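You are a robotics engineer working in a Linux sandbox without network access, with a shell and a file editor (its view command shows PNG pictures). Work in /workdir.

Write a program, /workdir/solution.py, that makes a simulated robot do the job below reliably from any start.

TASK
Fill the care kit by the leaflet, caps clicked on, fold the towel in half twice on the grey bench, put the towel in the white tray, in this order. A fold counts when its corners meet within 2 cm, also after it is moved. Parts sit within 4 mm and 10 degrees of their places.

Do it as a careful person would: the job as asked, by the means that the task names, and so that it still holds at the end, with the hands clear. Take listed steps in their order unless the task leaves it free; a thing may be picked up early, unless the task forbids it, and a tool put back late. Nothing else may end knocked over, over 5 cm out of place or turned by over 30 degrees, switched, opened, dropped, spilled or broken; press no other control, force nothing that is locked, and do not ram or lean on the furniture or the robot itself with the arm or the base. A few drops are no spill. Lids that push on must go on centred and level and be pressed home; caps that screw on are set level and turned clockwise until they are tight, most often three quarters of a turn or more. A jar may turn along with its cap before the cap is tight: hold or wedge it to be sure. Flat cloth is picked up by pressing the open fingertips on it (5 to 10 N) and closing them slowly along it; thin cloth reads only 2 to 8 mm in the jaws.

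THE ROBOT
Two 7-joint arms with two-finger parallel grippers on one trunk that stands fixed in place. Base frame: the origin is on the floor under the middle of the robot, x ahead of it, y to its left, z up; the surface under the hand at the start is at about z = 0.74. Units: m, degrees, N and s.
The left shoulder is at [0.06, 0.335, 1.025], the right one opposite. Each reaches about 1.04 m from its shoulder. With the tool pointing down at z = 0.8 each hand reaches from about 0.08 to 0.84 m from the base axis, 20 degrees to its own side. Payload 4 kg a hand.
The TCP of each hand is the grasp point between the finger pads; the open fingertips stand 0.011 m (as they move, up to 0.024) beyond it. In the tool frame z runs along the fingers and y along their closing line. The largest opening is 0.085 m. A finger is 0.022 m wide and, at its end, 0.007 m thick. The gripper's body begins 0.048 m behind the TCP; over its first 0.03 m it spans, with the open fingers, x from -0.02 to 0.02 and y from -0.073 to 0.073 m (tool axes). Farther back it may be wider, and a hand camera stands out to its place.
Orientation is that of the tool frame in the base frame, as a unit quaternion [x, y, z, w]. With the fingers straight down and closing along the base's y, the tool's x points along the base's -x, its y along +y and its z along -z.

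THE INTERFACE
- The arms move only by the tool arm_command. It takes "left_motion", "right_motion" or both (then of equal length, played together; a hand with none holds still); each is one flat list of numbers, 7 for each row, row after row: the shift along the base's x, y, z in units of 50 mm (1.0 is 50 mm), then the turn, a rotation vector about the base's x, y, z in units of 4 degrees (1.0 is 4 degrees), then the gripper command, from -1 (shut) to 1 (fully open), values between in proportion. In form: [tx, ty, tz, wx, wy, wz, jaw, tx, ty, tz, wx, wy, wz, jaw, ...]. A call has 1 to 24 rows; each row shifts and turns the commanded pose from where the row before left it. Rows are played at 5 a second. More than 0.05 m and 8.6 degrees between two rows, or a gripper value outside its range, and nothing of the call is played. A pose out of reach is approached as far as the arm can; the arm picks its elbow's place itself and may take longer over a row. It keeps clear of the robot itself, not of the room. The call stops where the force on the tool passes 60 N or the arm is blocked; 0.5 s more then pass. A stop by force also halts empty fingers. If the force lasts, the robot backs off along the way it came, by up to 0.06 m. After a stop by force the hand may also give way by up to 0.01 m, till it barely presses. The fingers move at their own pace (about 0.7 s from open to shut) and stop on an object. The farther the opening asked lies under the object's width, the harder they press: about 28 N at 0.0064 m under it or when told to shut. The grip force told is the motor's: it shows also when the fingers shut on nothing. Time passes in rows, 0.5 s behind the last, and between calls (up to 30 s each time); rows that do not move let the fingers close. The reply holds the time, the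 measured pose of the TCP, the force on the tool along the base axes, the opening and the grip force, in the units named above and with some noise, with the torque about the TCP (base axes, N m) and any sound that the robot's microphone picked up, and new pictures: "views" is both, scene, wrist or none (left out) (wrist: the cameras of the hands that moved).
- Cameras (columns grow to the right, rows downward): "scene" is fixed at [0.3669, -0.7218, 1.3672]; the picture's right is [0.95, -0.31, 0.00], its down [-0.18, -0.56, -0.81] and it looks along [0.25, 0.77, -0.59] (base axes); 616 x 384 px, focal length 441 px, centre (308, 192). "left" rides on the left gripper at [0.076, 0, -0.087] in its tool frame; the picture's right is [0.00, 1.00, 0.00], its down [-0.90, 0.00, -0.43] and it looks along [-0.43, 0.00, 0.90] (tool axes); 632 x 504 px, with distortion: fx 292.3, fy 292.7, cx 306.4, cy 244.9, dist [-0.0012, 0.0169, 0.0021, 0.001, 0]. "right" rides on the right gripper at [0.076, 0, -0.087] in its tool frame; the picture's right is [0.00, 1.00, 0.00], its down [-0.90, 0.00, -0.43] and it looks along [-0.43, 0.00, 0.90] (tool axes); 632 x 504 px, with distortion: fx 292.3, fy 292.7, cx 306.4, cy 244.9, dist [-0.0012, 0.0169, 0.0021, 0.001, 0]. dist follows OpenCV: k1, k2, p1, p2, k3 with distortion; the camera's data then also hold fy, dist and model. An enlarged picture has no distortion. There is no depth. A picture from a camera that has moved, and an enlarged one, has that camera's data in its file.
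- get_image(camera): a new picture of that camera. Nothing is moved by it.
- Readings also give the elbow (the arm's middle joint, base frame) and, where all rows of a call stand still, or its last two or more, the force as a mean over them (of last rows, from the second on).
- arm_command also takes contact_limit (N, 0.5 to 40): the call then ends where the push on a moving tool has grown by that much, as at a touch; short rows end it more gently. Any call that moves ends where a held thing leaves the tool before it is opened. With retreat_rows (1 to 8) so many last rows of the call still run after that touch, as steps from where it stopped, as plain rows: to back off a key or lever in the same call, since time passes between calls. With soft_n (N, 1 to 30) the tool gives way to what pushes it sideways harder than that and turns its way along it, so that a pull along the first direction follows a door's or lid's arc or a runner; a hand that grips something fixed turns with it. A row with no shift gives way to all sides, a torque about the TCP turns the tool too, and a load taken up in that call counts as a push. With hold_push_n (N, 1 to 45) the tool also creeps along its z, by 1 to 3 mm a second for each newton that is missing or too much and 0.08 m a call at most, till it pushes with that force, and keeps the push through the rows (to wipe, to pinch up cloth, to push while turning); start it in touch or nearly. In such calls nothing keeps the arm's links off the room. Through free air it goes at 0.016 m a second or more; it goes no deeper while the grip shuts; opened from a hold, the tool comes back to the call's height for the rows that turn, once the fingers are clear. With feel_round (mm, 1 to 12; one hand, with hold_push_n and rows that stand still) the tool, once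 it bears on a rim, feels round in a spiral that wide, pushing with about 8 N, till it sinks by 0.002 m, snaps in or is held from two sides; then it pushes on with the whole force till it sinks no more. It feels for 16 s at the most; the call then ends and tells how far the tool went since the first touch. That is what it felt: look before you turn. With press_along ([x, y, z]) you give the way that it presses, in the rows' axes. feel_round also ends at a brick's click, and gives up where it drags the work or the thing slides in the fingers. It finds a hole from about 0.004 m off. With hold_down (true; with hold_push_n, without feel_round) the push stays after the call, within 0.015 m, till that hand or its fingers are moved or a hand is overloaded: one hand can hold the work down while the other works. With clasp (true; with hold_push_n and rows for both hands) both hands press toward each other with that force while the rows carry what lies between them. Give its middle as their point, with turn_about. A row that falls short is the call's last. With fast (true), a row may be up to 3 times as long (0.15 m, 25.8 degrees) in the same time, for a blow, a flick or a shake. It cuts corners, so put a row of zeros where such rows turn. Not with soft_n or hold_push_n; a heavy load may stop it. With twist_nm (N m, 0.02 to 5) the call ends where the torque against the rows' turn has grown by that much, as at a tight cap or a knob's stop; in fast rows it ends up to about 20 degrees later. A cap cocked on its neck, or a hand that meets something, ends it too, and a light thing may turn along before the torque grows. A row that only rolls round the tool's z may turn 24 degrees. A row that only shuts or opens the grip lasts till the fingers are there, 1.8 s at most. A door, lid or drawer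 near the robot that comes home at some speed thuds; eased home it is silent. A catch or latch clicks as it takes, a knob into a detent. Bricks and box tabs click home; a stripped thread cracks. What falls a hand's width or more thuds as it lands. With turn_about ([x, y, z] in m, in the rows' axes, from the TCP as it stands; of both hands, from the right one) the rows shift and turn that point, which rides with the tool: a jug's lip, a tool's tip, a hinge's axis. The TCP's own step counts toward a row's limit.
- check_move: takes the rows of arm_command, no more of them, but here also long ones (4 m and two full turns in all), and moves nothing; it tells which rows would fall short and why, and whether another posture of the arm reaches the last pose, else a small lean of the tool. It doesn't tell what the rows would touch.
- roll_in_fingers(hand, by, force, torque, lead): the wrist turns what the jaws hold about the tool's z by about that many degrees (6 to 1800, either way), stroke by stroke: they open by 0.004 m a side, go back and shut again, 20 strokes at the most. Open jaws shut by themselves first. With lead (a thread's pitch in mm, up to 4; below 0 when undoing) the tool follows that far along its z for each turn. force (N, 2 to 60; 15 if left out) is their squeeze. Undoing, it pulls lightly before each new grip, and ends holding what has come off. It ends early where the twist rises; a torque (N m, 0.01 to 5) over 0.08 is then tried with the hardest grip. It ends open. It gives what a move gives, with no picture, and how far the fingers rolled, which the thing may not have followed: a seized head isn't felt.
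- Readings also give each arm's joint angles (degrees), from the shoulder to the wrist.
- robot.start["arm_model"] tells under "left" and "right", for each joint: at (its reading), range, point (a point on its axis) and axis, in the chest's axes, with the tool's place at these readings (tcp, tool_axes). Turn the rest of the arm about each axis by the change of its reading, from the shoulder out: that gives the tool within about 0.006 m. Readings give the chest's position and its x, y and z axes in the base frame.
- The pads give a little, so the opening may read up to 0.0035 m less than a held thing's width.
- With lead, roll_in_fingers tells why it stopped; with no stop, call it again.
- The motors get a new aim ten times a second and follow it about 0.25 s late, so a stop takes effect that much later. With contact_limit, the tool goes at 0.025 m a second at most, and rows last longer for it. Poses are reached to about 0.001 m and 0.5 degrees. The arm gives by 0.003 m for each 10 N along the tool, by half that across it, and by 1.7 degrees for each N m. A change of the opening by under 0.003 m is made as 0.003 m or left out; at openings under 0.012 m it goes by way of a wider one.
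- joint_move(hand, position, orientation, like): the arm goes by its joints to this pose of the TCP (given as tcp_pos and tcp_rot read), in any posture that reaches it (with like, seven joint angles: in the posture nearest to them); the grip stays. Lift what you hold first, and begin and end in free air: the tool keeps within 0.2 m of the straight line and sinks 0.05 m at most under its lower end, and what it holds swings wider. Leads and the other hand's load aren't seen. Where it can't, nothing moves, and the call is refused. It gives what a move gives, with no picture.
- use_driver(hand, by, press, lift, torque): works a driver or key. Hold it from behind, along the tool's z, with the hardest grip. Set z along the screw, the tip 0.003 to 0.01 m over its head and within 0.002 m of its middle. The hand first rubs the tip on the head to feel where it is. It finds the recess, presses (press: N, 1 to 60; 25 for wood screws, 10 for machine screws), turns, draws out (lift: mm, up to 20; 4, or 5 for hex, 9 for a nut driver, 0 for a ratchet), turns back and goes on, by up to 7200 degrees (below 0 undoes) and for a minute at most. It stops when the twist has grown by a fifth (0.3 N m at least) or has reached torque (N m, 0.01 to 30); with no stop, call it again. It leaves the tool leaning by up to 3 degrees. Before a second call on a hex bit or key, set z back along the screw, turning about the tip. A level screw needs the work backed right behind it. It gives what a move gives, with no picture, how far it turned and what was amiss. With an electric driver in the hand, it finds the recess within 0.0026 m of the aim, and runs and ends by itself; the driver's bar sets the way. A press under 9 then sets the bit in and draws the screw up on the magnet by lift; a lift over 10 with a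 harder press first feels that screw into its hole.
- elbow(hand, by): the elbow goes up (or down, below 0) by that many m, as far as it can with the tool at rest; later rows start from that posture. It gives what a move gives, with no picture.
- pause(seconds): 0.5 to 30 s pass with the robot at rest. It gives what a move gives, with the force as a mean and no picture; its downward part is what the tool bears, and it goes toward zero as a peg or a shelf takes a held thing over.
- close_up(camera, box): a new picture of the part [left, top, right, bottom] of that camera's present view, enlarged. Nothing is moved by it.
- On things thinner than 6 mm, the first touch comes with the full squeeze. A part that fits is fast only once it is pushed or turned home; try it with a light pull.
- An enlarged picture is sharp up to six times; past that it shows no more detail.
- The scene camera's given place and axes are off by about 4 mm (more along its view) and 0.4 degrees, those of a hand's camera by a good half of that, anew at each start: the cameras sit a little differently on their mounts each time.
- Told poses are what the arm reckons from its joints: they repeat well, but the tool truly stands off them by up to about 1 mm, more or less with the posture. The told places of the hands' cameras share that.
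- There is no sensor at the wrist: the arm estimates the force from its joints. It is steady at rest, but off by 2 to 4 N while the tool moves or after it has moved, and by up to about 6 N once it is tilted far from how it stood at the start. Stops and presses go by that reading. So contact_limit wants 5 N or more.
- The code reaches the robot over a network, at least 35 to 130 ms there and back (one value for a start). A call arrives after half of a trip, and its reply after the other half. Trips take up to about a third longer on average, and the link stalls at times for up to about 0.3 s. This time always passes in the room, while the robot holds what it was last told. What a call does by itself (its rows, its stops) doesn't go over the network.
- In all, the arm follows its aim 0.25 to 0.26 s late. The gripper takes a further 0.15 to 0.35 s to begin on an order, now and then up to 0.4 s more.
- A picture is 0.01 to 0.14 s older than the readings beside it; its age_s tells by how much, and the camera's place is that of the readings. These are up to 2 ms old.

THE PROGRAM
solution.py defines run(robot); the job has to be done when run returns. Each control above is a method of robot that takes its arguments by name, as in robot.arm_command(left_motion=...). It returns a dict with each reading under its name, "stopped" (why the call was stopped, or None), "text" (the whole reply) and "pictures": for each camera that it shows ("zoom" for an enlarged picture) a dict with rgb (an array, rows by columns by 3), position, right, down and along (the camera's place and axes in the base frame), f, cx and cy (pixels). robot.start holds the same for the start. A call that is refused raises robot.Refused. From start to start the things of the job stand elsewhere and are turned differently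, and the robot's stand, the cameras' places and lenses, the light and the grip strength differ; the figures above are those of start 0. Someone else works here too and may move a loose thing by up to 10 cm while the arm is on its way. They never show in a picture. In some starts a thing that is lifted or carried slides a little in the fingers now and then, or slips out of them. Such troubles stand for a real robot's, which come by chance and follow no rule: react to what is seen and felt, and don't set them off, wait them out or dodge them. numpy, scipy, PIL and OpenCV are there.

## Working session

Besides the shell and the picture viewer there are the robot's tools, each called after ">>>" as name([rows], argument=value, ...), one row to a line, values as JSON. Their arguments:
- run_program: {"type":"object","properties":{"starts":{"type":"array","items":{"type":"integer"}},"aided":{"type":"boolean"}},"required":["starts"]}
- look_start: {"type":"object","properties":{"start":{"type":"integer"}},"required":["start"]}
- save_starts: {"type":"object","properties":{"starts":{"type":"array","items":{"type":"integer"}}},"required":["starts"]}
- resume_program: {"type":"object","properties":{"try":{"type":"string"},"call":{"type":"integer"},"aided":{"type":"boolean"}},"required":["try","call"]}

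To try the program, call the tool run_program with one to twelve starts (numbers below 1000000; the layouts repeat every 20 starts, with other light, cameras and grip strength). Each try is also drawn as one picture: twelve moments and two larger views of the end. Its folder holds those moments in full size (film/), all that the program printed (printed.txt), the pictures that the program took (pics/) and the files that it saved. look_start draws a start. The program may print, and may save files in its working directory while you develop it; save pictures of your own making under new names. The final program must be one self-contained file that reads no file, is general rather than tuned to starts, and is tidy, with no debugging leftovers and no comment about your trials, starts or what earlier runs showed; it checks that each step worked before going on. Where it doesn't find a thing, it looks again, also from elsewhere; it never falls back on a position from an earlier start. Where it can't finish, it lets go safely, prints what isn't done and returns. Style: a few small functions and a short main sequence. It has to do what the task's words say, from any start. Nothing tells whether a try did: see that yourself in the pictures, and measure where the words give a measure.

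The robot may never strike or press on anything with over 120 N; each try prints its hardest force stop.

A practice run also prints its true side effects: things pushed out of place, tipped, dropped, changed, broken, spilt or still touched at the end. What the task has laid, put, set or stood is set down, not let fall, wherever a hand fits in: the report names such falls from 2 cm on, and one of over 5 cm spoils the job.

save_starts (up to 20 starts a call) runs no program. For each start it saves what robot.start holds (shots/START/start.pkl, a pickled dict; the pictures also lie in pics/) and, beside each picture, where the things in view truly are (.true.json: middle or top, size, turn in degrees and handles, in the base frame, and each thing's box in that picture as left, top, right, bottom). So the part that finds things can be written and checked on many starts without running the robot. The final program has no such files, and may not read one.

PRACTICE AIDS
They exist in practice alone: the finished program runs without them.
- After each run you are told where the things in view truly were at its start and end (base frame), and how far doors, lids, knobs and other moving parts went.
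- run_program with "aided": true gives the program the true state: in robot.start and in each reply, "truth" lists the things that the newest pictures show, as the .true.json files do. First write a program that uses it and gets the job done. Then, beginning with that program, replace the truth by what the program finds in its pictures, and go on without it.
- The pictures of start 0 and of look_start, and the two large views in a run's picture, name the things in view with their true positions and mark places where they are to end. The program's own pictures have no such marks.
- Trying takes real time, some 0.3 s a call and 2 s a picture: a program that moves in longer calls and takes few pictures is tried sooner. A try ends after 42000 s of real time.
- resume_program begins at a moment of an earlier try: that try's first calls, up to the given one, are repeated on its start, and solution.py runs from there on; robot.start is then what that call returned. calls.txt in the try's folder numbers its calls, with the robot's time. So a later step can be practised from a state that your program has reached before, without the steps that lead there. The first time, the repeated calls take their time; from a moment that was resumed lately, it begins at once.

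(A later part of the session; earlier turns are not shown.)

```bash
cd /workdir && ls && wc -l src/*.py && cat src/a_base.py
```

```text
__pycache__
build.sh
cal011.pkl
dev.py
exp_face.py
exp_flap.py
exp_fold.py
exp_fold2.py
exp_grip.py
exp_kit1.py
exp_kit2.py
exp_lay.py
exp_pat.py
exp_reach.py
exp_reach2.py
exp_reach3.py
exp_reach4.py
exp_rel.py
exp_rel2.py
exp_towel1.py
exp_towel10.py
exp_towel2.py
exp_towel3.py
exp_towel4.py
exp_towel5.py
exp_towel6.py
exp_towel7.py
exp_towel8.py
exp_towel9.py
fake.py
j2.py
j3.py
jl.py
js.py
k10.py
k9.py
kd.py
kin.py
lib0.py
m1.py
m2.py
m3.py
m4.py
mont.py
old_a_base1.py
old_b_kit1.py
old_c_towel1.py
old_c_towel2.py
old_c_towel3.py
old_c_towel4.py
old_c_towel5.py
old_c_towel6.py
old_c_towel7.py
old_src10
old_src8
old_src9
pe.py
pics
queue.txt
runs
shots
smoke_towel.py
sol.py
solution.py
src
start0
t1.py
t10.py
t11.py
t11b.py
t12.py
t13.py
t14.py
t15.py
t16.py
t17.py
t18.py
t19.py
t2.py
t20.py
t21.py
t3.py
t4.py
t5.py
t6.py
t7.py
t8.py
t9.py
tl.py
tl2.py
trays.json
truth.py
v1.py
v2.py
v3.py
viz
vz.py
z1.py
z2.py
  383 src/a_base.py
  493 src/b_kit.py
  261 src/c_towel.py
  522 src/d_fold.py
   31 src/e_main.py
 1690 total
"""Fill the care kit, fold the towel twice and lay it in the tray."""
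import itertools

import cv2
import numpy as np
from scipy import ndimage
from scipy.optimize import least_squares
from scipy.spatial.transform import Rotation

HANDS = ("left", "right")
SIDE = {"left": 1.0, "right": -1.0}
SHOULDER = {"left": np.array([0.06, 0.335, 1.025]), "right": np.array([0.06, -0.335, 1.025])}
WRIST_TO_TCP = 0.31
ARM_FOLDED, ARM_REACH = 0.262, 0.715
UPPER_ARM, FOREARM = 0.42, 0.315
OPEN = 0.085
BENCH_Z = 0.74
CAMERA_IN_TOOL = np.array([0.076, 0.0, -0.087])
CAMERA_PITCH = 25.5
UP = np.array([0.0, 0.0, 1.0])
FINGERS_DOWN = Rotation.from_quat([0.0, 1.0, 0.0, 0.0])
FELL_SHORT = "the arm fell short"
STEPS = ("fill the kit", "fold the towel twice", "put the towel in the tray")


class Failed(Exception):
    """A step of the job cannot be finished."""


# ---------------------------------------------------------------- geometry

def unit(v):
    return np.asarray(v, float) / max(np.linalg.norm(v), 1e-9)


def heading(degrees):
    return np.array([np.cos(np.radians(degrees)), np.sin(np.radians(degrees))])


def bearing(v):
    return float(np.degrees(np.arctan2(v[1], v[0])))


def wrap(degrees):
    return (degrees + 180.0) % 360.0 - 180.0


def across(v):
    return np.array([-v[1], v[0]])


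def from_frame(frame, xy):
    """Base-frame places of points that are given in a frame (x, y, yaw)."""
    xy = np.asarray(xy, float)
    return frame[:2] + xy[..., :1] * heading(frame[2]) + xy[..., 1:2] * heading(frame[2] + 90)


def to_frame(frame, xy):
    return (np.asarray(xy)[..., :2] - frame[:2]) @ np.array([heading(frame[2]), heading(frame[2] + 90)]).T


def at_height(xy, z):
    xy = np.asarray(xy, float)[..., :2]
    return np.concatenate([xy, np.broadcast_to(z, xy.shape[:-1])[..., None]], axis=-1)


# ---------------------------------------------------------------- motion
# A pose is [x, y, z, yaw, lean x, lean y, opening]. The yaw is not wrapped, so that it also
# says which way round the wrist turns; at 180 the camera is on the far side of the hand.
# The lean is the horizontal direction, in degrees, that the fingers point to.

def pose(position, yaw, lean=(0.0, 0.0), opening=OPEN):
    return np.array([*position, yaw, *lean, opening], float)


def changed(p, shift=(0.0, 0.0, 0.0), z=None, opening=None):
    p = p.copy()
    p[:3] += shift
    p[2] = p[2] if z is None else z
    p[6] = p[6] if opening is None else opening
    return p


def rotation(p):
    lean = Rotation.from_rotvec([p[5], -p[4], 0.0], degrees=True)
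    return lean * Rotation.from_euler("z", p[3], degrees=True) * FINGERS_DOWN


def finger_length(opening):
    """How far the fingertips stand beyond the TCP; the linkage pushes them out as it shuts."""
    return np.sqrt(0.0575 ** 2 - (opening / 2 - 0.0055) ** 2) - 0.033


def easy_yaw(hand, xy):
    """The yaw at which the last joint is in the middle of its range."""
    return 180.0 + bearing(np.asarray(xy)[:2] - SHOULDER[hand][:2])


def stretch(hand, p, shifts=0.0):
    """Distance from the shoulder to the wrist, also with the pose shifted."""
    return np.linalg.norm(p[:3] + shifts - WRIST_TO_TCP * rotation(p).apply(UP) - SHOULDER[hand], axis=-1)


def at_ease(hand, p):
    """Whether the arm reaches a pose without standing its upper arm on end."""
    return ARM_FOLDED + 0.01 < stretch(hand, p) < ARM_REACH and stretch(hand, p, -UPPER_ARM * UP) > FOREARM + 0.03


def within_reach(hand, p, outward=None):
    """The pose, with the fingers leant away from the shoulder or toward it as far as the arm needs."""
    p = p.copy()
    outward = unit(p[:2] - SHOULDER[hand][:2]) if outward is None else outward
    for _ in range(45):
        p[4:6] += outward * (int(stretch(hand, p) > ARM_REACH) - int(stretch(hand, p) < ARM_FOLDED))
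    return p


def rows(start, path):
    """The rows of arm_command that lead from a pose through the poses of a path."""
    numbers = []
    for last, p in zip([start, *path], path):
        turn = (rotation(p) * rotation(last).inv()).as_rotvec(degrees=True)
        numbers += [*(p[:3] - last[:3]) / 0.05, *turn / 4, np.clip(2 * p[6] / OPEN - 1, -1, 1)]
    return [float(v) for v in numbers]


class Arms:
    """Keeps the commanded pose of both hands and turns poses into rows."""

    def __init__(self, robot):
        self.robot = robot
        self.reply = robot.start
        self.pose = {}
        self.mount = {hand: np.zeros(6) for hand in HANDS}
        for hand in HANDS:
            yaw = easy_yaw(hand, self.position(hand)) - SIDE[hand] * self.reply[hand + "_joint angles"][6]
            self.pose[hand] = pose(self.position(hand), yaw, opening=min(self.width(hand), OPEN))
            self.sync(hand)

    def position(self, hand):
        return np.array(self.reply[hand + "_tcp_pos"])

    def force(self, hand):
        return np.array(self.reply[hand + "_force"])

    def width(self, hand):
        return self.reply[hand + "_gripper_width"]

    def sync(self, hand):
        """Take the measured pose as the commanded one."""
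        old = self.pose[hand]
        turn = Rotation.from_quat(self.reply[hand + "_tcp_rot"])
        along = turn.apply(UP)
        lean = unit(along[:2]) * np.degrees(np.arccos(min(-along[2], 1.0)))
        rest = rotation(pose(UP, 0.0, lean)).inv() * turn
        yaw = -bearing(rest.apply([1.0, 0.0, 0.0]))
        self.pose[hand] = pose(self.position(hand), old[3] + wrap(yaw - old[3]), lean, old[6])

    def send(self, paths, options):
        """One call with a pose a row for each hand in paths. Returns why it did not get to their end, if so."""
        self.reply = self.robot.arm_command(**{h + "_motion": rows(self.pose[h], path) for h, path in paths.items()}, **options)
        self.pose.update({h: path[-1].copy() for h, path in paths.items()})
        why = self.reply["stopped"] or (FELL_SHORT if any(map(self.astray, paths)) else None)
        for hand in paths if why else ():
            self.sync(hand)
        return why

    def play(self, paths, **options):
        """Play paths of any length; an arm that falls short gets a second try."""
        for first in range(0, len(next(iter(paths.values()))), 24):
            part = {h: path[first:first + 24] for h, path in paths.items()}
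            why = self.send(part, options)
            if why == FELL_SHORT:
                print("   short", {h: ((self.pose[h] - path[-1])[:6] * [1000, 1000, 1000, 1, 1, 1]).round().tolist() for h, path in part.items()})
                again = self.lines([{h: path[-1] for h, path in part.items()}], 0.03, 2)
                why = self.send({h: path[:24] for h, path in again.items()}, options)
            if why:
                return why
        return None

    def astray(self, hand):
        """Whether the hand is off its commanded pose without pressing on something."""
        turn = Rotation.from_quat(self.reply[hand + "_tcp_rot"]) * rotation(self.pose[hand]).inv()
        off = np.linalg.norm(self.position(hand) - self.pose[hand][:3]) > 0.008 or turn.magnitude() > np.radians(6)
        return off and np.linalg.norm(self.force(hand)) < 9

    def lines(self, goals, step, rest):
        """Paths that go straight through the goals, each a dict of poses by hand, then stand for rest rows."""
        paths = {hand: [self.pose[hand]] for hand in goals[0]}
        for goal in goals:
            spans = [np.abs(goal[hand] - path[-1]) for hand, path in paths.items()]
            count = max(max(np.linalg.norm(s[:3]) / step, (s[3] + np.linalg.norm(s[4:6])) / 8.4) for s in spans)
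            for hand, path in paths.items():
                path += list(np.linspace(path[-1], goal[hand], max(int(np.ceil(count - 1e-6)), 1) + 1)[1:])
        return {hand: path[1:] + path[-1:] * rest for hand, path in paths.items()}

    def move(self, *goals, step=0.04, rest=0, **options):
        return self.play(self.lines(goals, step, rest), **options)

    def go(self, hand, *poses, **options):
        return self.move(*[{hand: p} for p in poses], **options)

    def reaches(self, *goals):
        """Whether the hands could go straight through the goals, eight at the most."""
        motions = {}
        for hand in goals[0]:
            nodes = [self.pose[hand]] + [goal[hand] for goal in goals]
            motions[hand + "_motion"] = rows(nodes[0], [p for a, b in zip(nodes, nodes[1:]) for p in np.linspace(a, b, 4)[1:]])
        try:
            self.checked = self.robot.check_move(**motions)["text"]
            return "short" not in self.checked
        except self.robot.Refused:
            return False

    def twisted(self, hand):
        """Whether the arm has wound itself round its shoulder or has turned its wrist over."""
        joints, p = self.reply[hand + "_joint angles"], self.pose[hand]
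        toward = -SIDE[hand] * bearing(p[:3] - WRIST_TO_TCP * rotation(p).apply(UP) - SHOULDER[hand])
        return joints[1] < 0 or abs(joints[0] - toward) > 75 or joints[5] < 0

    def untwist(self, hand, p=None):
        """If the arm is twisted, go by its joints to a pose, or to the present one, in the usual posture."""
        if not self.twisted(hand):
            return
        p = self.pose[hand] if p is None else p
        wrist = p[:3] - WRIST_TO_TCP * rotation(p).apply(UP)
        like = [-SIDE[hand] * bearing(wrist - SHOULDER[hand]) - 15, 25, -25, 100, 10, 60, SIDE[hand] * (easy_yaw(hand, wrist) - p[3])]
        print("untwist", hand, self.reply[hand + "_joint angles"])
        try:
            self.reply = self.robot.joint_move(hand=hand, position=p[:3].tolist(), orientation=rotation(p).as_quat().tolist(),
                                               like=[float(np.clip(j, -170, 170)) for j in like])
        except self.robot.Refused as why:
            print("   now refused", why)
            return
        print("   now", self.reply[hand + "_joint angles"], self.reply["t"])
        self.pose[hand] = changed(p, opening=self.pose[hand][6])
        self.sync(hand)

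    def seen(self, hand):
        """The hand's picture from the end of the last move."""
        picture = self.reply.get("pictures", {}).get(hand) or self.robot.get_image(camera=hand)["pictures"][hand]
        return remounted(picture, self.mount[hand])

    def close_up(self, hand, picture, point, half):
        """An enlarged picture of what lies within half of a point in the hand's present picture."""
        size = np.clip(half * picture["f"] / np.linalg.norm(point - picture["position"]), 40, 200) * np.array([1.25, 1.0])
        middle = np.clip(project(picture, point), size, picture["rgb"].shape[1::-1] - size)
        reply = self.robot.close_up(camera=hand, box=[int(v) for v in (*middle - size, *middle + size)])
        return remounted(reply["pictures"]["zoom"], self.mount[hand])


# ---------------------------------------------------------------- pictures

def project(picture, points):
    """Pixels of points in the base frame."""
    d = np.asarray(points, float) - picture["position"]
    depth = np.maximum(d @ picture["along"], 1e-3)
    x, y = d @ picture["right"] / depth, d @ picture["down"] / depth
    if "dist" in picture:
        k1, k2, p1, p2, k3 = picture["dist"]
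        r2 = np.minimum(x * x + y * y, 4.0)
        gain = 1 + r2 * (k1 + r2 * (k2 + r2 * k3))
        x, y = (x * gain + 2 * p1 * x * y + p2 * (r2 + 2 * x * x),
                y * gain + p1 * (r2 + 2 * y * y) + 2 * p2 * x * y)
    return np.stack([picture["cx"] + picture["f"] * x, picture["cy"] + picture.get("fy", picture["f"]) * y], axis=-1)


def triangulate(pictures, pixels, guess):
    """The point that is seen at a pixel of each picture, and by how much the lines of sight miss it."""
    def misses(point):
        return np.concatenate([(project(p, point) - pixel) / p["f"] * np.linalg.norm(guess - p["position"]) for p, pixel in zip(pictures, pixels)])

    fit = least_squares(misses, guess, method="lm")
    return fit.x, np.abs(fit.fun).max()


def sample(image, pixels, outside=0.0):
    """Values of an image at pixels (rows by columns by 2) that count from the picture's corner."""
    pixels = (pixels - 0.5).astype(np.float32)
    return cv2.remap(image, pixels[..., 0], pixels[..., 1], cv2.INTER_LINEAR,
                     borderMode=cv2.BORDER_CONSTANT, borderValue=[outside] * 4)


class Plan:
    """A square grid on a level plane; the first index runs along x, the second along y."""

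    def __init__(self, centre, half, cell, z):
        self.cell, self.z = cell, z
        self.size = 2 * int(round(half / cell)) + 1
        self.origin = np.asarray(centre, float)[:2] - cell * (self.size // 2)
        self.points = at_height(self.place(np.moveaxis(np.indices((self.size, self.size)), 0, -1)), z)

    def place(self, index):
        return self.origin + self.cell * np.asarray(index)

    def index(self, xy):
        return (np.asarray(xy)[..., :2] - self.origin) / self.cell

    def draw(self, picture, image, outside=0.0):
        return sample(image, project(picture, self.points), outside)


def remounted(picture, mount):
    """The picture with its camera shifted and turned in its own axes."""
    axes = np.array([picture["right"], picture["down"], picture["along"]])
    right, down, along = Rotation.from_rotvec(mount[3:]).as_matrix().T @ axes
    return dict(picture, position=picture["position"] + mount[:3] @ axes, right=right, down=down, along=along)


def in_view(picture, pixels):
    """Which pixels lie in the picture and clear of the fingers."""
    rows, columns = picture["rgb"].shape[:2]
    fingers = (pixels[..., 1] > picture["cy"] + 25) & ("dist" in picture)
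    return (pixels > 2).all(axis=-1) & (pixels < [columns - 2, rows - 2]).all(axis=-1) & ~fingers


def steps_seen(picture, frame, model, reach):
    """Where the steps from dark to light of a model (rows of x, y, z and the way to the light side) are seen:
    model points, pixels and normals in m a pixel. Also how many of the model's points were in view."""
    model = np.array(model)
    points = at_height(from_frame(frame, model), model[:, 2])
    outward = at_height(from_frame(frame * [0, 0, 1], model[:, 3:]), 0.0)
    offsets = np.linspace(-reach, reach, 41)
    lines = project(picture, points[:, None] + offsets[:, None] * outward[:, None])
    rise = np.gradient(sample(cv2.GaussianBlur(picture["rgb"].mean(axis=2), (0, 0), 0.7), lines), offsets, axis=1)
    peak = rise.argmax(axis=1)
    weight = np.maximum(rise - 0.5 * rise.max(axis=1, keepdims=True), 0) * (np.abs(offsets - offsets[peak, None]) < 0.0015)
    found = points + outward * (weight @ offsets / (weight.sum(axis=1) + 1e-9))[:, None]
    pixels = project(picture, found)
    tangent = project(picture, found + 0.001 * np.cross(outward, UP)) - pixels
    scale = np.linalg.norm(found - picture["position"], axis=1) / picture["f"] / (np.linalg.norm(tangent, axis=1) + 1e-9)
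    visible = in_view(picture, lines).all(axis=1)
    seen = visible & (peak > 1) & (peak < 39) & (rise.max(axis=1) > 12 * np.percentile(picture["rgb"][::8, ::8], 80))
    return model[seen, :3], pixels[seen], (tangent[:, ::-1] * [-1, 1] * scale[:, None])[seen], visible.sum()


def fit_edges(model_of, pictures, frame, mount, reach):
    """The frame of a thing with straight edges, the camera's mounting error (refined only from
    several pictures), and the share of the edges in view that agree with them."""
    steps = np.diag([0.001, 0.001, 0.4, 0.001, 0.001, 0.001, 0.003, 0.003, 0.003])[:9 if len(pictures) > 1 else 3]
    state = np.r_[frame, mount]
    for width in (reach, max(reach / 2, 0.003), 0.003, 0.002):
        edges = [steps_seen(remounted(p, state[3:]), state[:3], model_of(state[:3], p["position"]), width) for p in pictures]

        def gaps(trial):
            return 1000 * np.concatenate([
                ((project(remounted(picture, trial[3:]), at_height(from_frame(trial, model), model[:, 2])) - pixels) * normals).sum(axis=1)
                for picture, (model, pixels, normals, _) in zip(pictures, edges)])

        def misfit(change):
            trial, soft = state + change @ steps, 200 * width
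            return np.r_[soft * np.arctan(gaps(trial) / soft), 0.2 * change[:3], 500 * trial[3:6], 400 * trial[6:]]

        state = state + least_squares(misfit, np.zeros(len(steps)), max_nfev=15).x @ steps
    return state[:3], state[3:], np.sum(np.abs(gaps(state)) < 1.5) / (sum(edge[3] for edge in edges) + 15)


def bench_colour(picture):
    """The colour of the commonest plain, nearly grey surface in a picture."""
    rgb = cv2.GaussianBlur(picture["rgb"].astype(np.float32), (0, 0), 2)[::4, ::4].reshape(-1, 3) + 4
    tint = np.log(rgb[:, [0, 2]] / rgb[:, [1]])
    grey = (np.abs(tint).max(axis=1) < 0.28) & (rgb[:, 1] > 0.5 * np.percentile(rgb[:, 1], 90))
    if grey.sum() < 50:
        return np.full(3, 160.0)
    votes, *edges = np.histogram2d(*tint[grey].T, bins=56, range=[[-0.28, 0.28]] * 2)
    peak = np.unravel_index(ndimage.gaussian_filter(votes, 1.0).argmax(), votes.shape)
    mode = np.array([edge[k] + 0.005 for edge, k in zip(edges, peak)])
    return np.median(rgb[grey & (np.abs(tint - mode).max(axis=1) < 0.04)], axis=0)


def balanced(picture, white=None, blur=0.8):
    """The picture's colours relative to the bench's."""
    rgb = cv2.GaussianBlur(picture["rgb"].astype(np.float32), (0, 0), blur) + 4
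    return (rgb / (bench_colour(picture) if white is None else white)).astype(np.float32)


def view_pose(hand, target, distance, yaw, lean=0.0, off_axis=0.0, opening=OPEN):
    """A pose whose camera has the target off_axis degrees above the middle of its picture.
    The fingers lean toward the camera's side by lean degrees."""
    p = pose(UP, yaw, -lean * heading(yaw), opening)
    angle = np.radians(CAMERA_PITCH - off_axis)
    p[:3] = target - rotation(p).apply(CAMERA_IN_TOOL + distance * np.array([-np.sin(angle), 0.0, np.cos(angle)]))
    return p
```

```bash
cd /workdir && cat src/c_towel.py
```

```text
# ---------------------------------------------------------------- the towel

TOWEL_SIDE = 0.297
PLY = 0.0012
PRESS = 9.0
BITE = 0.044
OVERHANG = 0.027
TILT, FLAT = 45.0, 72.0
AHEAD, DEPTH = 0.028, 0.022
LIP = 0.003
STACK_GRIP = (0.051, 0.036)
THICKNESS = {1: (0.0008, 0.00215), 2: (0.0021, 0.006), 4: (0.0036, 0.009)}
X, Y = np.eye(2)


class Spoilt(Exception):
    """The towel is not held or does not lie as it should."""


def bench_edges(corner, camera):
    """The bench's front and left edges, from the corner where they meet; from outside, its side would confuse."""
    x, y = to_frame(corner, camera)
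    run = np.linspace(0.01, 0.4, 60)
    return [(0, -s, BENCH_Z, 1, 0) for s in run[:60 if x > 0 else 1]] + [(s, 0, BENCH_Z, 0, -1) for s in run[:60 if y < 0 else 1]]


def find_bench(picture):
    """The bench's front left corner as a frame, or None."""
    plan = Plan((0.4, 0.3), 0.45, 0.004, BENCH_Z)
    pale = np.clip((plan.draw(picture, balanced(picture)[..., 2].copy()) - 0.55) / 0.25, 0, 1)
    clear = ndimage.minimum_filter(in_view(picture, project(picture, plan.points)), 7)
    front, left = [clear * sign * ndimage.gaussian_filter(pale, 1.0, order=order) for sign, order in ((1, (1, 0)), (-1, (0, 1)))]
    strength = np.minimum(ndimage.uniform_filter1d(front, 31, axis=1, origin=15), ndimage.uniform_filter1d(left, 31, axis=0, origin=-15))
    return np.r_[plan.place(np.unravel_index(strength.argmax(), strength.shape)), 0.0] if strength.max() > 0.1 else None


def warmth(picture, white=None):
    rgb = balanced(picture, white)
    return np.log(rgb[..., 0] / rgb[..., 2])


def towel_mask(picture, white=None):
    """The orange patches of a picture with their paler sheen, but without the wooden floor."""
    warm = warmth(picture, white)
    core = cv2.erode((warm > 0.85).astype(np.uint8), np.ones((3, 3))) > 0
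    mask = core.copy()
    for level in (0.7, 0.55, 0.42, 0.3):
        labels, count = ndimage.label(warm > level)
        sizes = np.bincount(labels.ravel())
        share = np.bincount(labels[mask], minlength=count + 1) / np.maximum(sizes, 1)
        share[0] = 0.0
        mask |= share[labels] > (0.2 if level > 0.6 else 0.65)
    return mask.astype(np.float32)


def lowest_point(picture, white, place, reach):
    """The pixel of the towel's lowest point in a picture, within reach of a place."""
    scale = picture["f"] / np.linalg.norm(place - picture["position"])
    labels = ndimage.label(towel_mask(picture, white), np.ones((3, 3)))[0]
    pixels = np.argwhere((labels > 0) & (np.bincount(labels.ravel())[labels] > 300))[:, ::-1] + 0.5
    pixels = pixels[np.linalg.norm(pixels - project(picture, place), axis=1) < reach * scale]
    if not len(pixels):
        raise Spoilt("no corner hangs from the left hand")
    return pixels[pixels[:, 1] > pixels[:, 1].max() - 0.001 * scale].mean(axis=0) + [0.0, 0.001 * scale]


def outline(plan, mask):
    """The outline of the largest patch, counter-clockwise, one point a millimetre, and its area."""
    contours, _ = cv2.findContours((mask > 0.5).astype(np.uint8), cv2.RETR_EXTERNAL, cv2.CHAIN_APPROX_NONE)
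    if not contours:
        return None, 0.0
    points = plan.place(max(contours, key=cv2.contourArea)[:, 0, ::-1])
    area = 0.5 * np.sum(points[:, 0] * np.roll(points[:, 1], -1) - points[:, 1] * np.roll(points[:, 0], -1))
    points = ndimage.gaussian_filter1d(points[::1 if area > 0 else -1], 1.5, axis=0, mode="wrap")
    points = np.vstack([points, points[:1]])
    run = np.r_[0, np.cumsum(np.linalg.norm(np.diff(points, axis=0), axis=1))]
    even = np.arange(0, max(run[-1], 0.002), 0.001)
    return np.stack([np.interp(even, run, points[:, k]) for k in (0, 1)], axis=1), abs(area)


def line_through(points):
    """A point and the direction of the best line, and the points' scatter about it."""
    middle = points.mean(axis=0)
    direction = np.linalg.svd(points - middle, full_matrices=False)[2][0]
    direction *= np.sign(direction @ (points[-1] - points[0])) or 1.0
    return middle, direction, np.std((points - middle) @ across(direction))


def crossing(p, u, q, v):
    return p + u * ((q - p) @ across(v)) / (u @ across(v))


class Tip:
    """A convex bend of the outline, with how much it looks like a corner of the towel."""

    def __init__(self, points, index):
        self.index = index
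        before = line_through(stretch_of(points, index - 45, 40))
        after = line_through(stretch_of(points, index + 6, 40))
        self.angle = 180.0 - wrap(bearing(after[1]) - bearing(before[1]))
        self.inward = unit(across(before[1]) + across(after[1]))
        self.place = points[index]
        self.quality = 0.0
        if 50 < self.angle < 135:
            apex = crossing(*before[:2], *after[:2])
            gap = np.linalg.norm(apex - points[index])
            self.quality = np.exp(-0.5 * (((self.angle - 90) / 14) ** 2 + (max(gap - 0.003, 0) / 0.004) ** 2
                                          + (max(before[2], after[2]) / 0.0015) ** 2))
            if gap < 0.006:
                self.place = apex


def tips(points):
    if points is None or len(points) < 100:
        return []
    ahead, behind = np.roll(points, -16, axis=0) - points, points - np.roll(points, 16, axis=0)
    turn = np.degrees(np.arctan2(behind[:, 0] * ahead[:, 1] - behind[:, 1] * ahead[:, 0], (ahead * behind).sum(axis=1)))
    peaks = (turn == ndimage.maximum_filter1d(turn, 31, mode="wrap")) & (turn > 28)
    return [Tip(points, int(i)) for i in np.flatnonzero(peaks)]


def tip_near(points, place, inward, reach):
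    """The outermost tip of an outline near a place, or None."""
    found = [t for t in tips(points) if t.inward @ inward > 0.7 and np.linalg.norm(t.place - place) < reach]
    print("   corner", [((t.place * 1000).round().tolist(), round(t.angle), round(float(t.quality), 2)) for t in found])
    return min(found, key=lambda t: t.place @ inward, default=None)


def stretch_of(points, first, count):
    """So many points of the outline from the first on, backward if the count is negative."""
    return points.take(range(first, first + count, np.sign(count)), axis=0, mode="wrap")


def bulge(points):
    """How far a stretch of the outline strays from its chord."""
    return np.abs((points - points[0]) @ across(unit(points[-1] - points[0]))).max()


def clean_corner(points, found):
    """The near right corner, if two straight edges lead from it."""
    for t in found:
        if 68 < t.angle < 95 and t.quality > 0.3 and abs(bearing(t.inward) - 45) < 30 \
                and bulge(stretch_of(points, t.index, -180)) < 0.013 and bulge(stretch_of(points, t.index, 110)) < 0.008:
            return Corner("right", t.place, bearing(t.inward) - 45)
    return None


def outermost(points, corner, reach):
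    """The point of the outline that lies farthest out at a corner, within reach of it, and how much of the corner is missing there."""
    axes = np.array([corner.point(1, 0), corner.point(0, 1)]) - corner.place
    near = [] if points is None else points[np.linalg.norm(points - corner.place, axis=1) < reach]
    if not len(near):
        raise Spoilt("a corner is not where it should be")
    place = near[(near @ axes.sum(axis=0)).argmin()]
    local = (points - place) @ axes.T
    edges = [local[(np.abs(local[:, k] - 0.055) < 0.025) & (local[:, 1 - k] < 0.02), 1 - k] for k in (0, 1)]
    return place, -0.707 * sum(np.median(edge) for edge in edges if len(edge))


def grips(points, found, combed):
    """Pairs of tips to lift the towel by, each with its worth; from the first to the second the towel is on the left.
    A whole edge is best. A corner and a point of one of its edges bring a whole edge out; once the towel is combed,
    its nearest tip is a corner. A heap is taken by its longest, sharpest lobes."""
    middle, area = points.mean(axis=0), cv2.contourArea(points.astype(np.float32))
    for a in found:
        for b in found:
            run, span = (b.index - a.index) % len(points), np.linalg.norm(b.place - a.place)
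            if 0.25 < span < 0.325 and run < 350 and bulge(stretch_of(points, a.index, run)) < 0.025 and area > 0.05 \
                    and max(abs(a.angle - 90), abs(b.angle - 90)) < 28 and max(a.quality, b.quality) > 0.3:
                yield 3 + a.quality + b.quality - abs(span - TOWEL_SIDE) / 0.04, a, b
            elif 0.08 < span and run < len(points) / 2:
                lobes = sum(min(np.linalg.norm(t.place - middle), 0.13) - max(t.angle, 45) / 1000 for t in (a, b))
                yield 10 * lobes - 5 * span - 0.6, a, b
        trailing = combed and a.angle < 115 and a.place[0] < points[:, 0].min() + 0.005
        for way in (1, -1) * int(trailing or a.quality > 0.35):
            arm = next((n for n in range(60, 260, 5) if bulge(stretch_of(points, a.index, way * n)) > 0.004 + 3e-5 * n), 260)
            if arm > 125 or trailing:
                b = Tip(points, (a.index + way * np.clip(arm - 20, 115, 210)) % len(points))
                b.inward, b.quality = 0.707 * across(way * unit(b.place - a.place)), 0.0
                yield (1 + 0.5 * max(a.quality, trailing) + arm / 400 + 0.15 * (b.place[1] > a.place[1]), *(a, b)[::way])


def ranked(points, found, combed):
    """The grips with their worth, the best first. The near edge, which was combed last, is the likeliest to be clean."""
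    options = []
    for worth, a, b in grips(points, found, combed):
        for grip in (Grip(a, b, 1.0), Grip(b, a, -1.0)):
            _, angle, _, inward = grip.line()
            options += [(worth + 0.3 * inward[0] * (worth > 1) - 0.02 * abs(angle - 90) / 90, grip)] * int(abs(angle - 90) < 115)
    return sorted(options, key=lambda option: -option[0])


def quad(points):
    """The outline's outermost points toward its four corners: near left, near right, far left, far right."""
    turn = cv2.minAreaRect((points * 1000).astype(np.float32))[2]
    ahead = heading((turn + 45) % 90 - 45)
    return np.array([points[np.argmax(points @ (x * ahead + y * across(ahead)))] for x in (-1, 1) for y in (1, -1)])


def touch_pose(xy, up, yaw, lean, opening):
    """The pose with the lowest edge of the fingertips up above the bench at xy."""
    p = pose(at_height(xy, BENCH_Z + up), yaw, lean, opening)
    return changed(p, 0.009 * np.sin(np.radians(np.linalg.norm(lean))) * UP - finger_length(opening) * rotation(p).apply(UP))


def pad_pose(xy, layers, angle=0.0, yaw=270):
    """The left hand with its open fingertips one behind the other on so many layers of a towel whose side edges run at angle."""
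    return within_reach("left", touch_pose(xy, layers * PLY, yaw + angle, (0.0, 0.0), OPEN), heading(angle))


def fingertip(p, side=0.0):
    """The point between the fingertips or, with a side, the end of that pad."""
    return p[:3] + rotation(p).apply([0.0, side * p[6] / 2, finger_length(p[6])])


def opened(p, opening, side=0.0):
    """The pose with another opening in which that fingertip keeps its place."""
    new = changed(p, opening=opening)
    return changed(new, fingertip(p, side) - fingertip(new, side))


def face_pose(hand, xy, up, angle, opening=0.0, tilt=TILT, roll=0.0, back=0.0):
    """The hand at its own side of the towel, whose side edges run at angle, with the fingers leant inward
    by tilt and backward by back. The end of the lower pad is up above the bench at xy."""
    p = pose(UP, 180 + angle + SIDE[hand] * roll, tilt * heading(angle - SIDE[hand] * 90) - back * heading(angle), opening)
    return changed(p, at_height(xy, BENCH_Z + up) - fingertip(p, -SIDE[hand]))


def eased(hand, poses_of):
    """The poses that poses_of gives for the least backward lean at which the arm is at ease in them all."""
    options = map(poses_of, sorted(range(-20, 40), key=abs))
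    return next((poses for poses in options if all(at_ease(hand, p) for p in poses)), poses_of(0))


def easy_face_pose(hand, xy, up, angle, tilt=TILT, roll=0.0, back=0.0):
    return eased(hand, lambda more: [face_pose(hand, xy, up, angle, 0.0, tilt, roll, back + more)])[0]


class Corner:
    """A near corner of the towel on a hand's side."""

    def __init__(self, hand, place, angle):
        self.hand, self.place, self.angle = hand, place, angle

    def point(self, ahead, inward):
        return self.place + ahead * heading(self.angle) + inward * heading(self.angle - SIDE[self.hand] * 90)


class Grip:
    """A tip for each hand. The towel lies to the right of the line from the right hand to the left one, if the way is 1."""
    inset = {"left": 0.026, "right": 0.026}

    def __init__(self, left, right, way):
        self.ends, self.way = {"left": left, "right": right}, way

    def line(self):
        """Centre, angle and span of two pinches just inside the tips, and the direction into the towel."""
        left, right = [t.place + self.inset[h] * t.inward for h, t in self.ends.items()]
        return (left + right) / 2, 90 + wrap(bearing(left - right) - 90), np.linalg.norm(left - right), -self.way * across(unit(left - right))
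```

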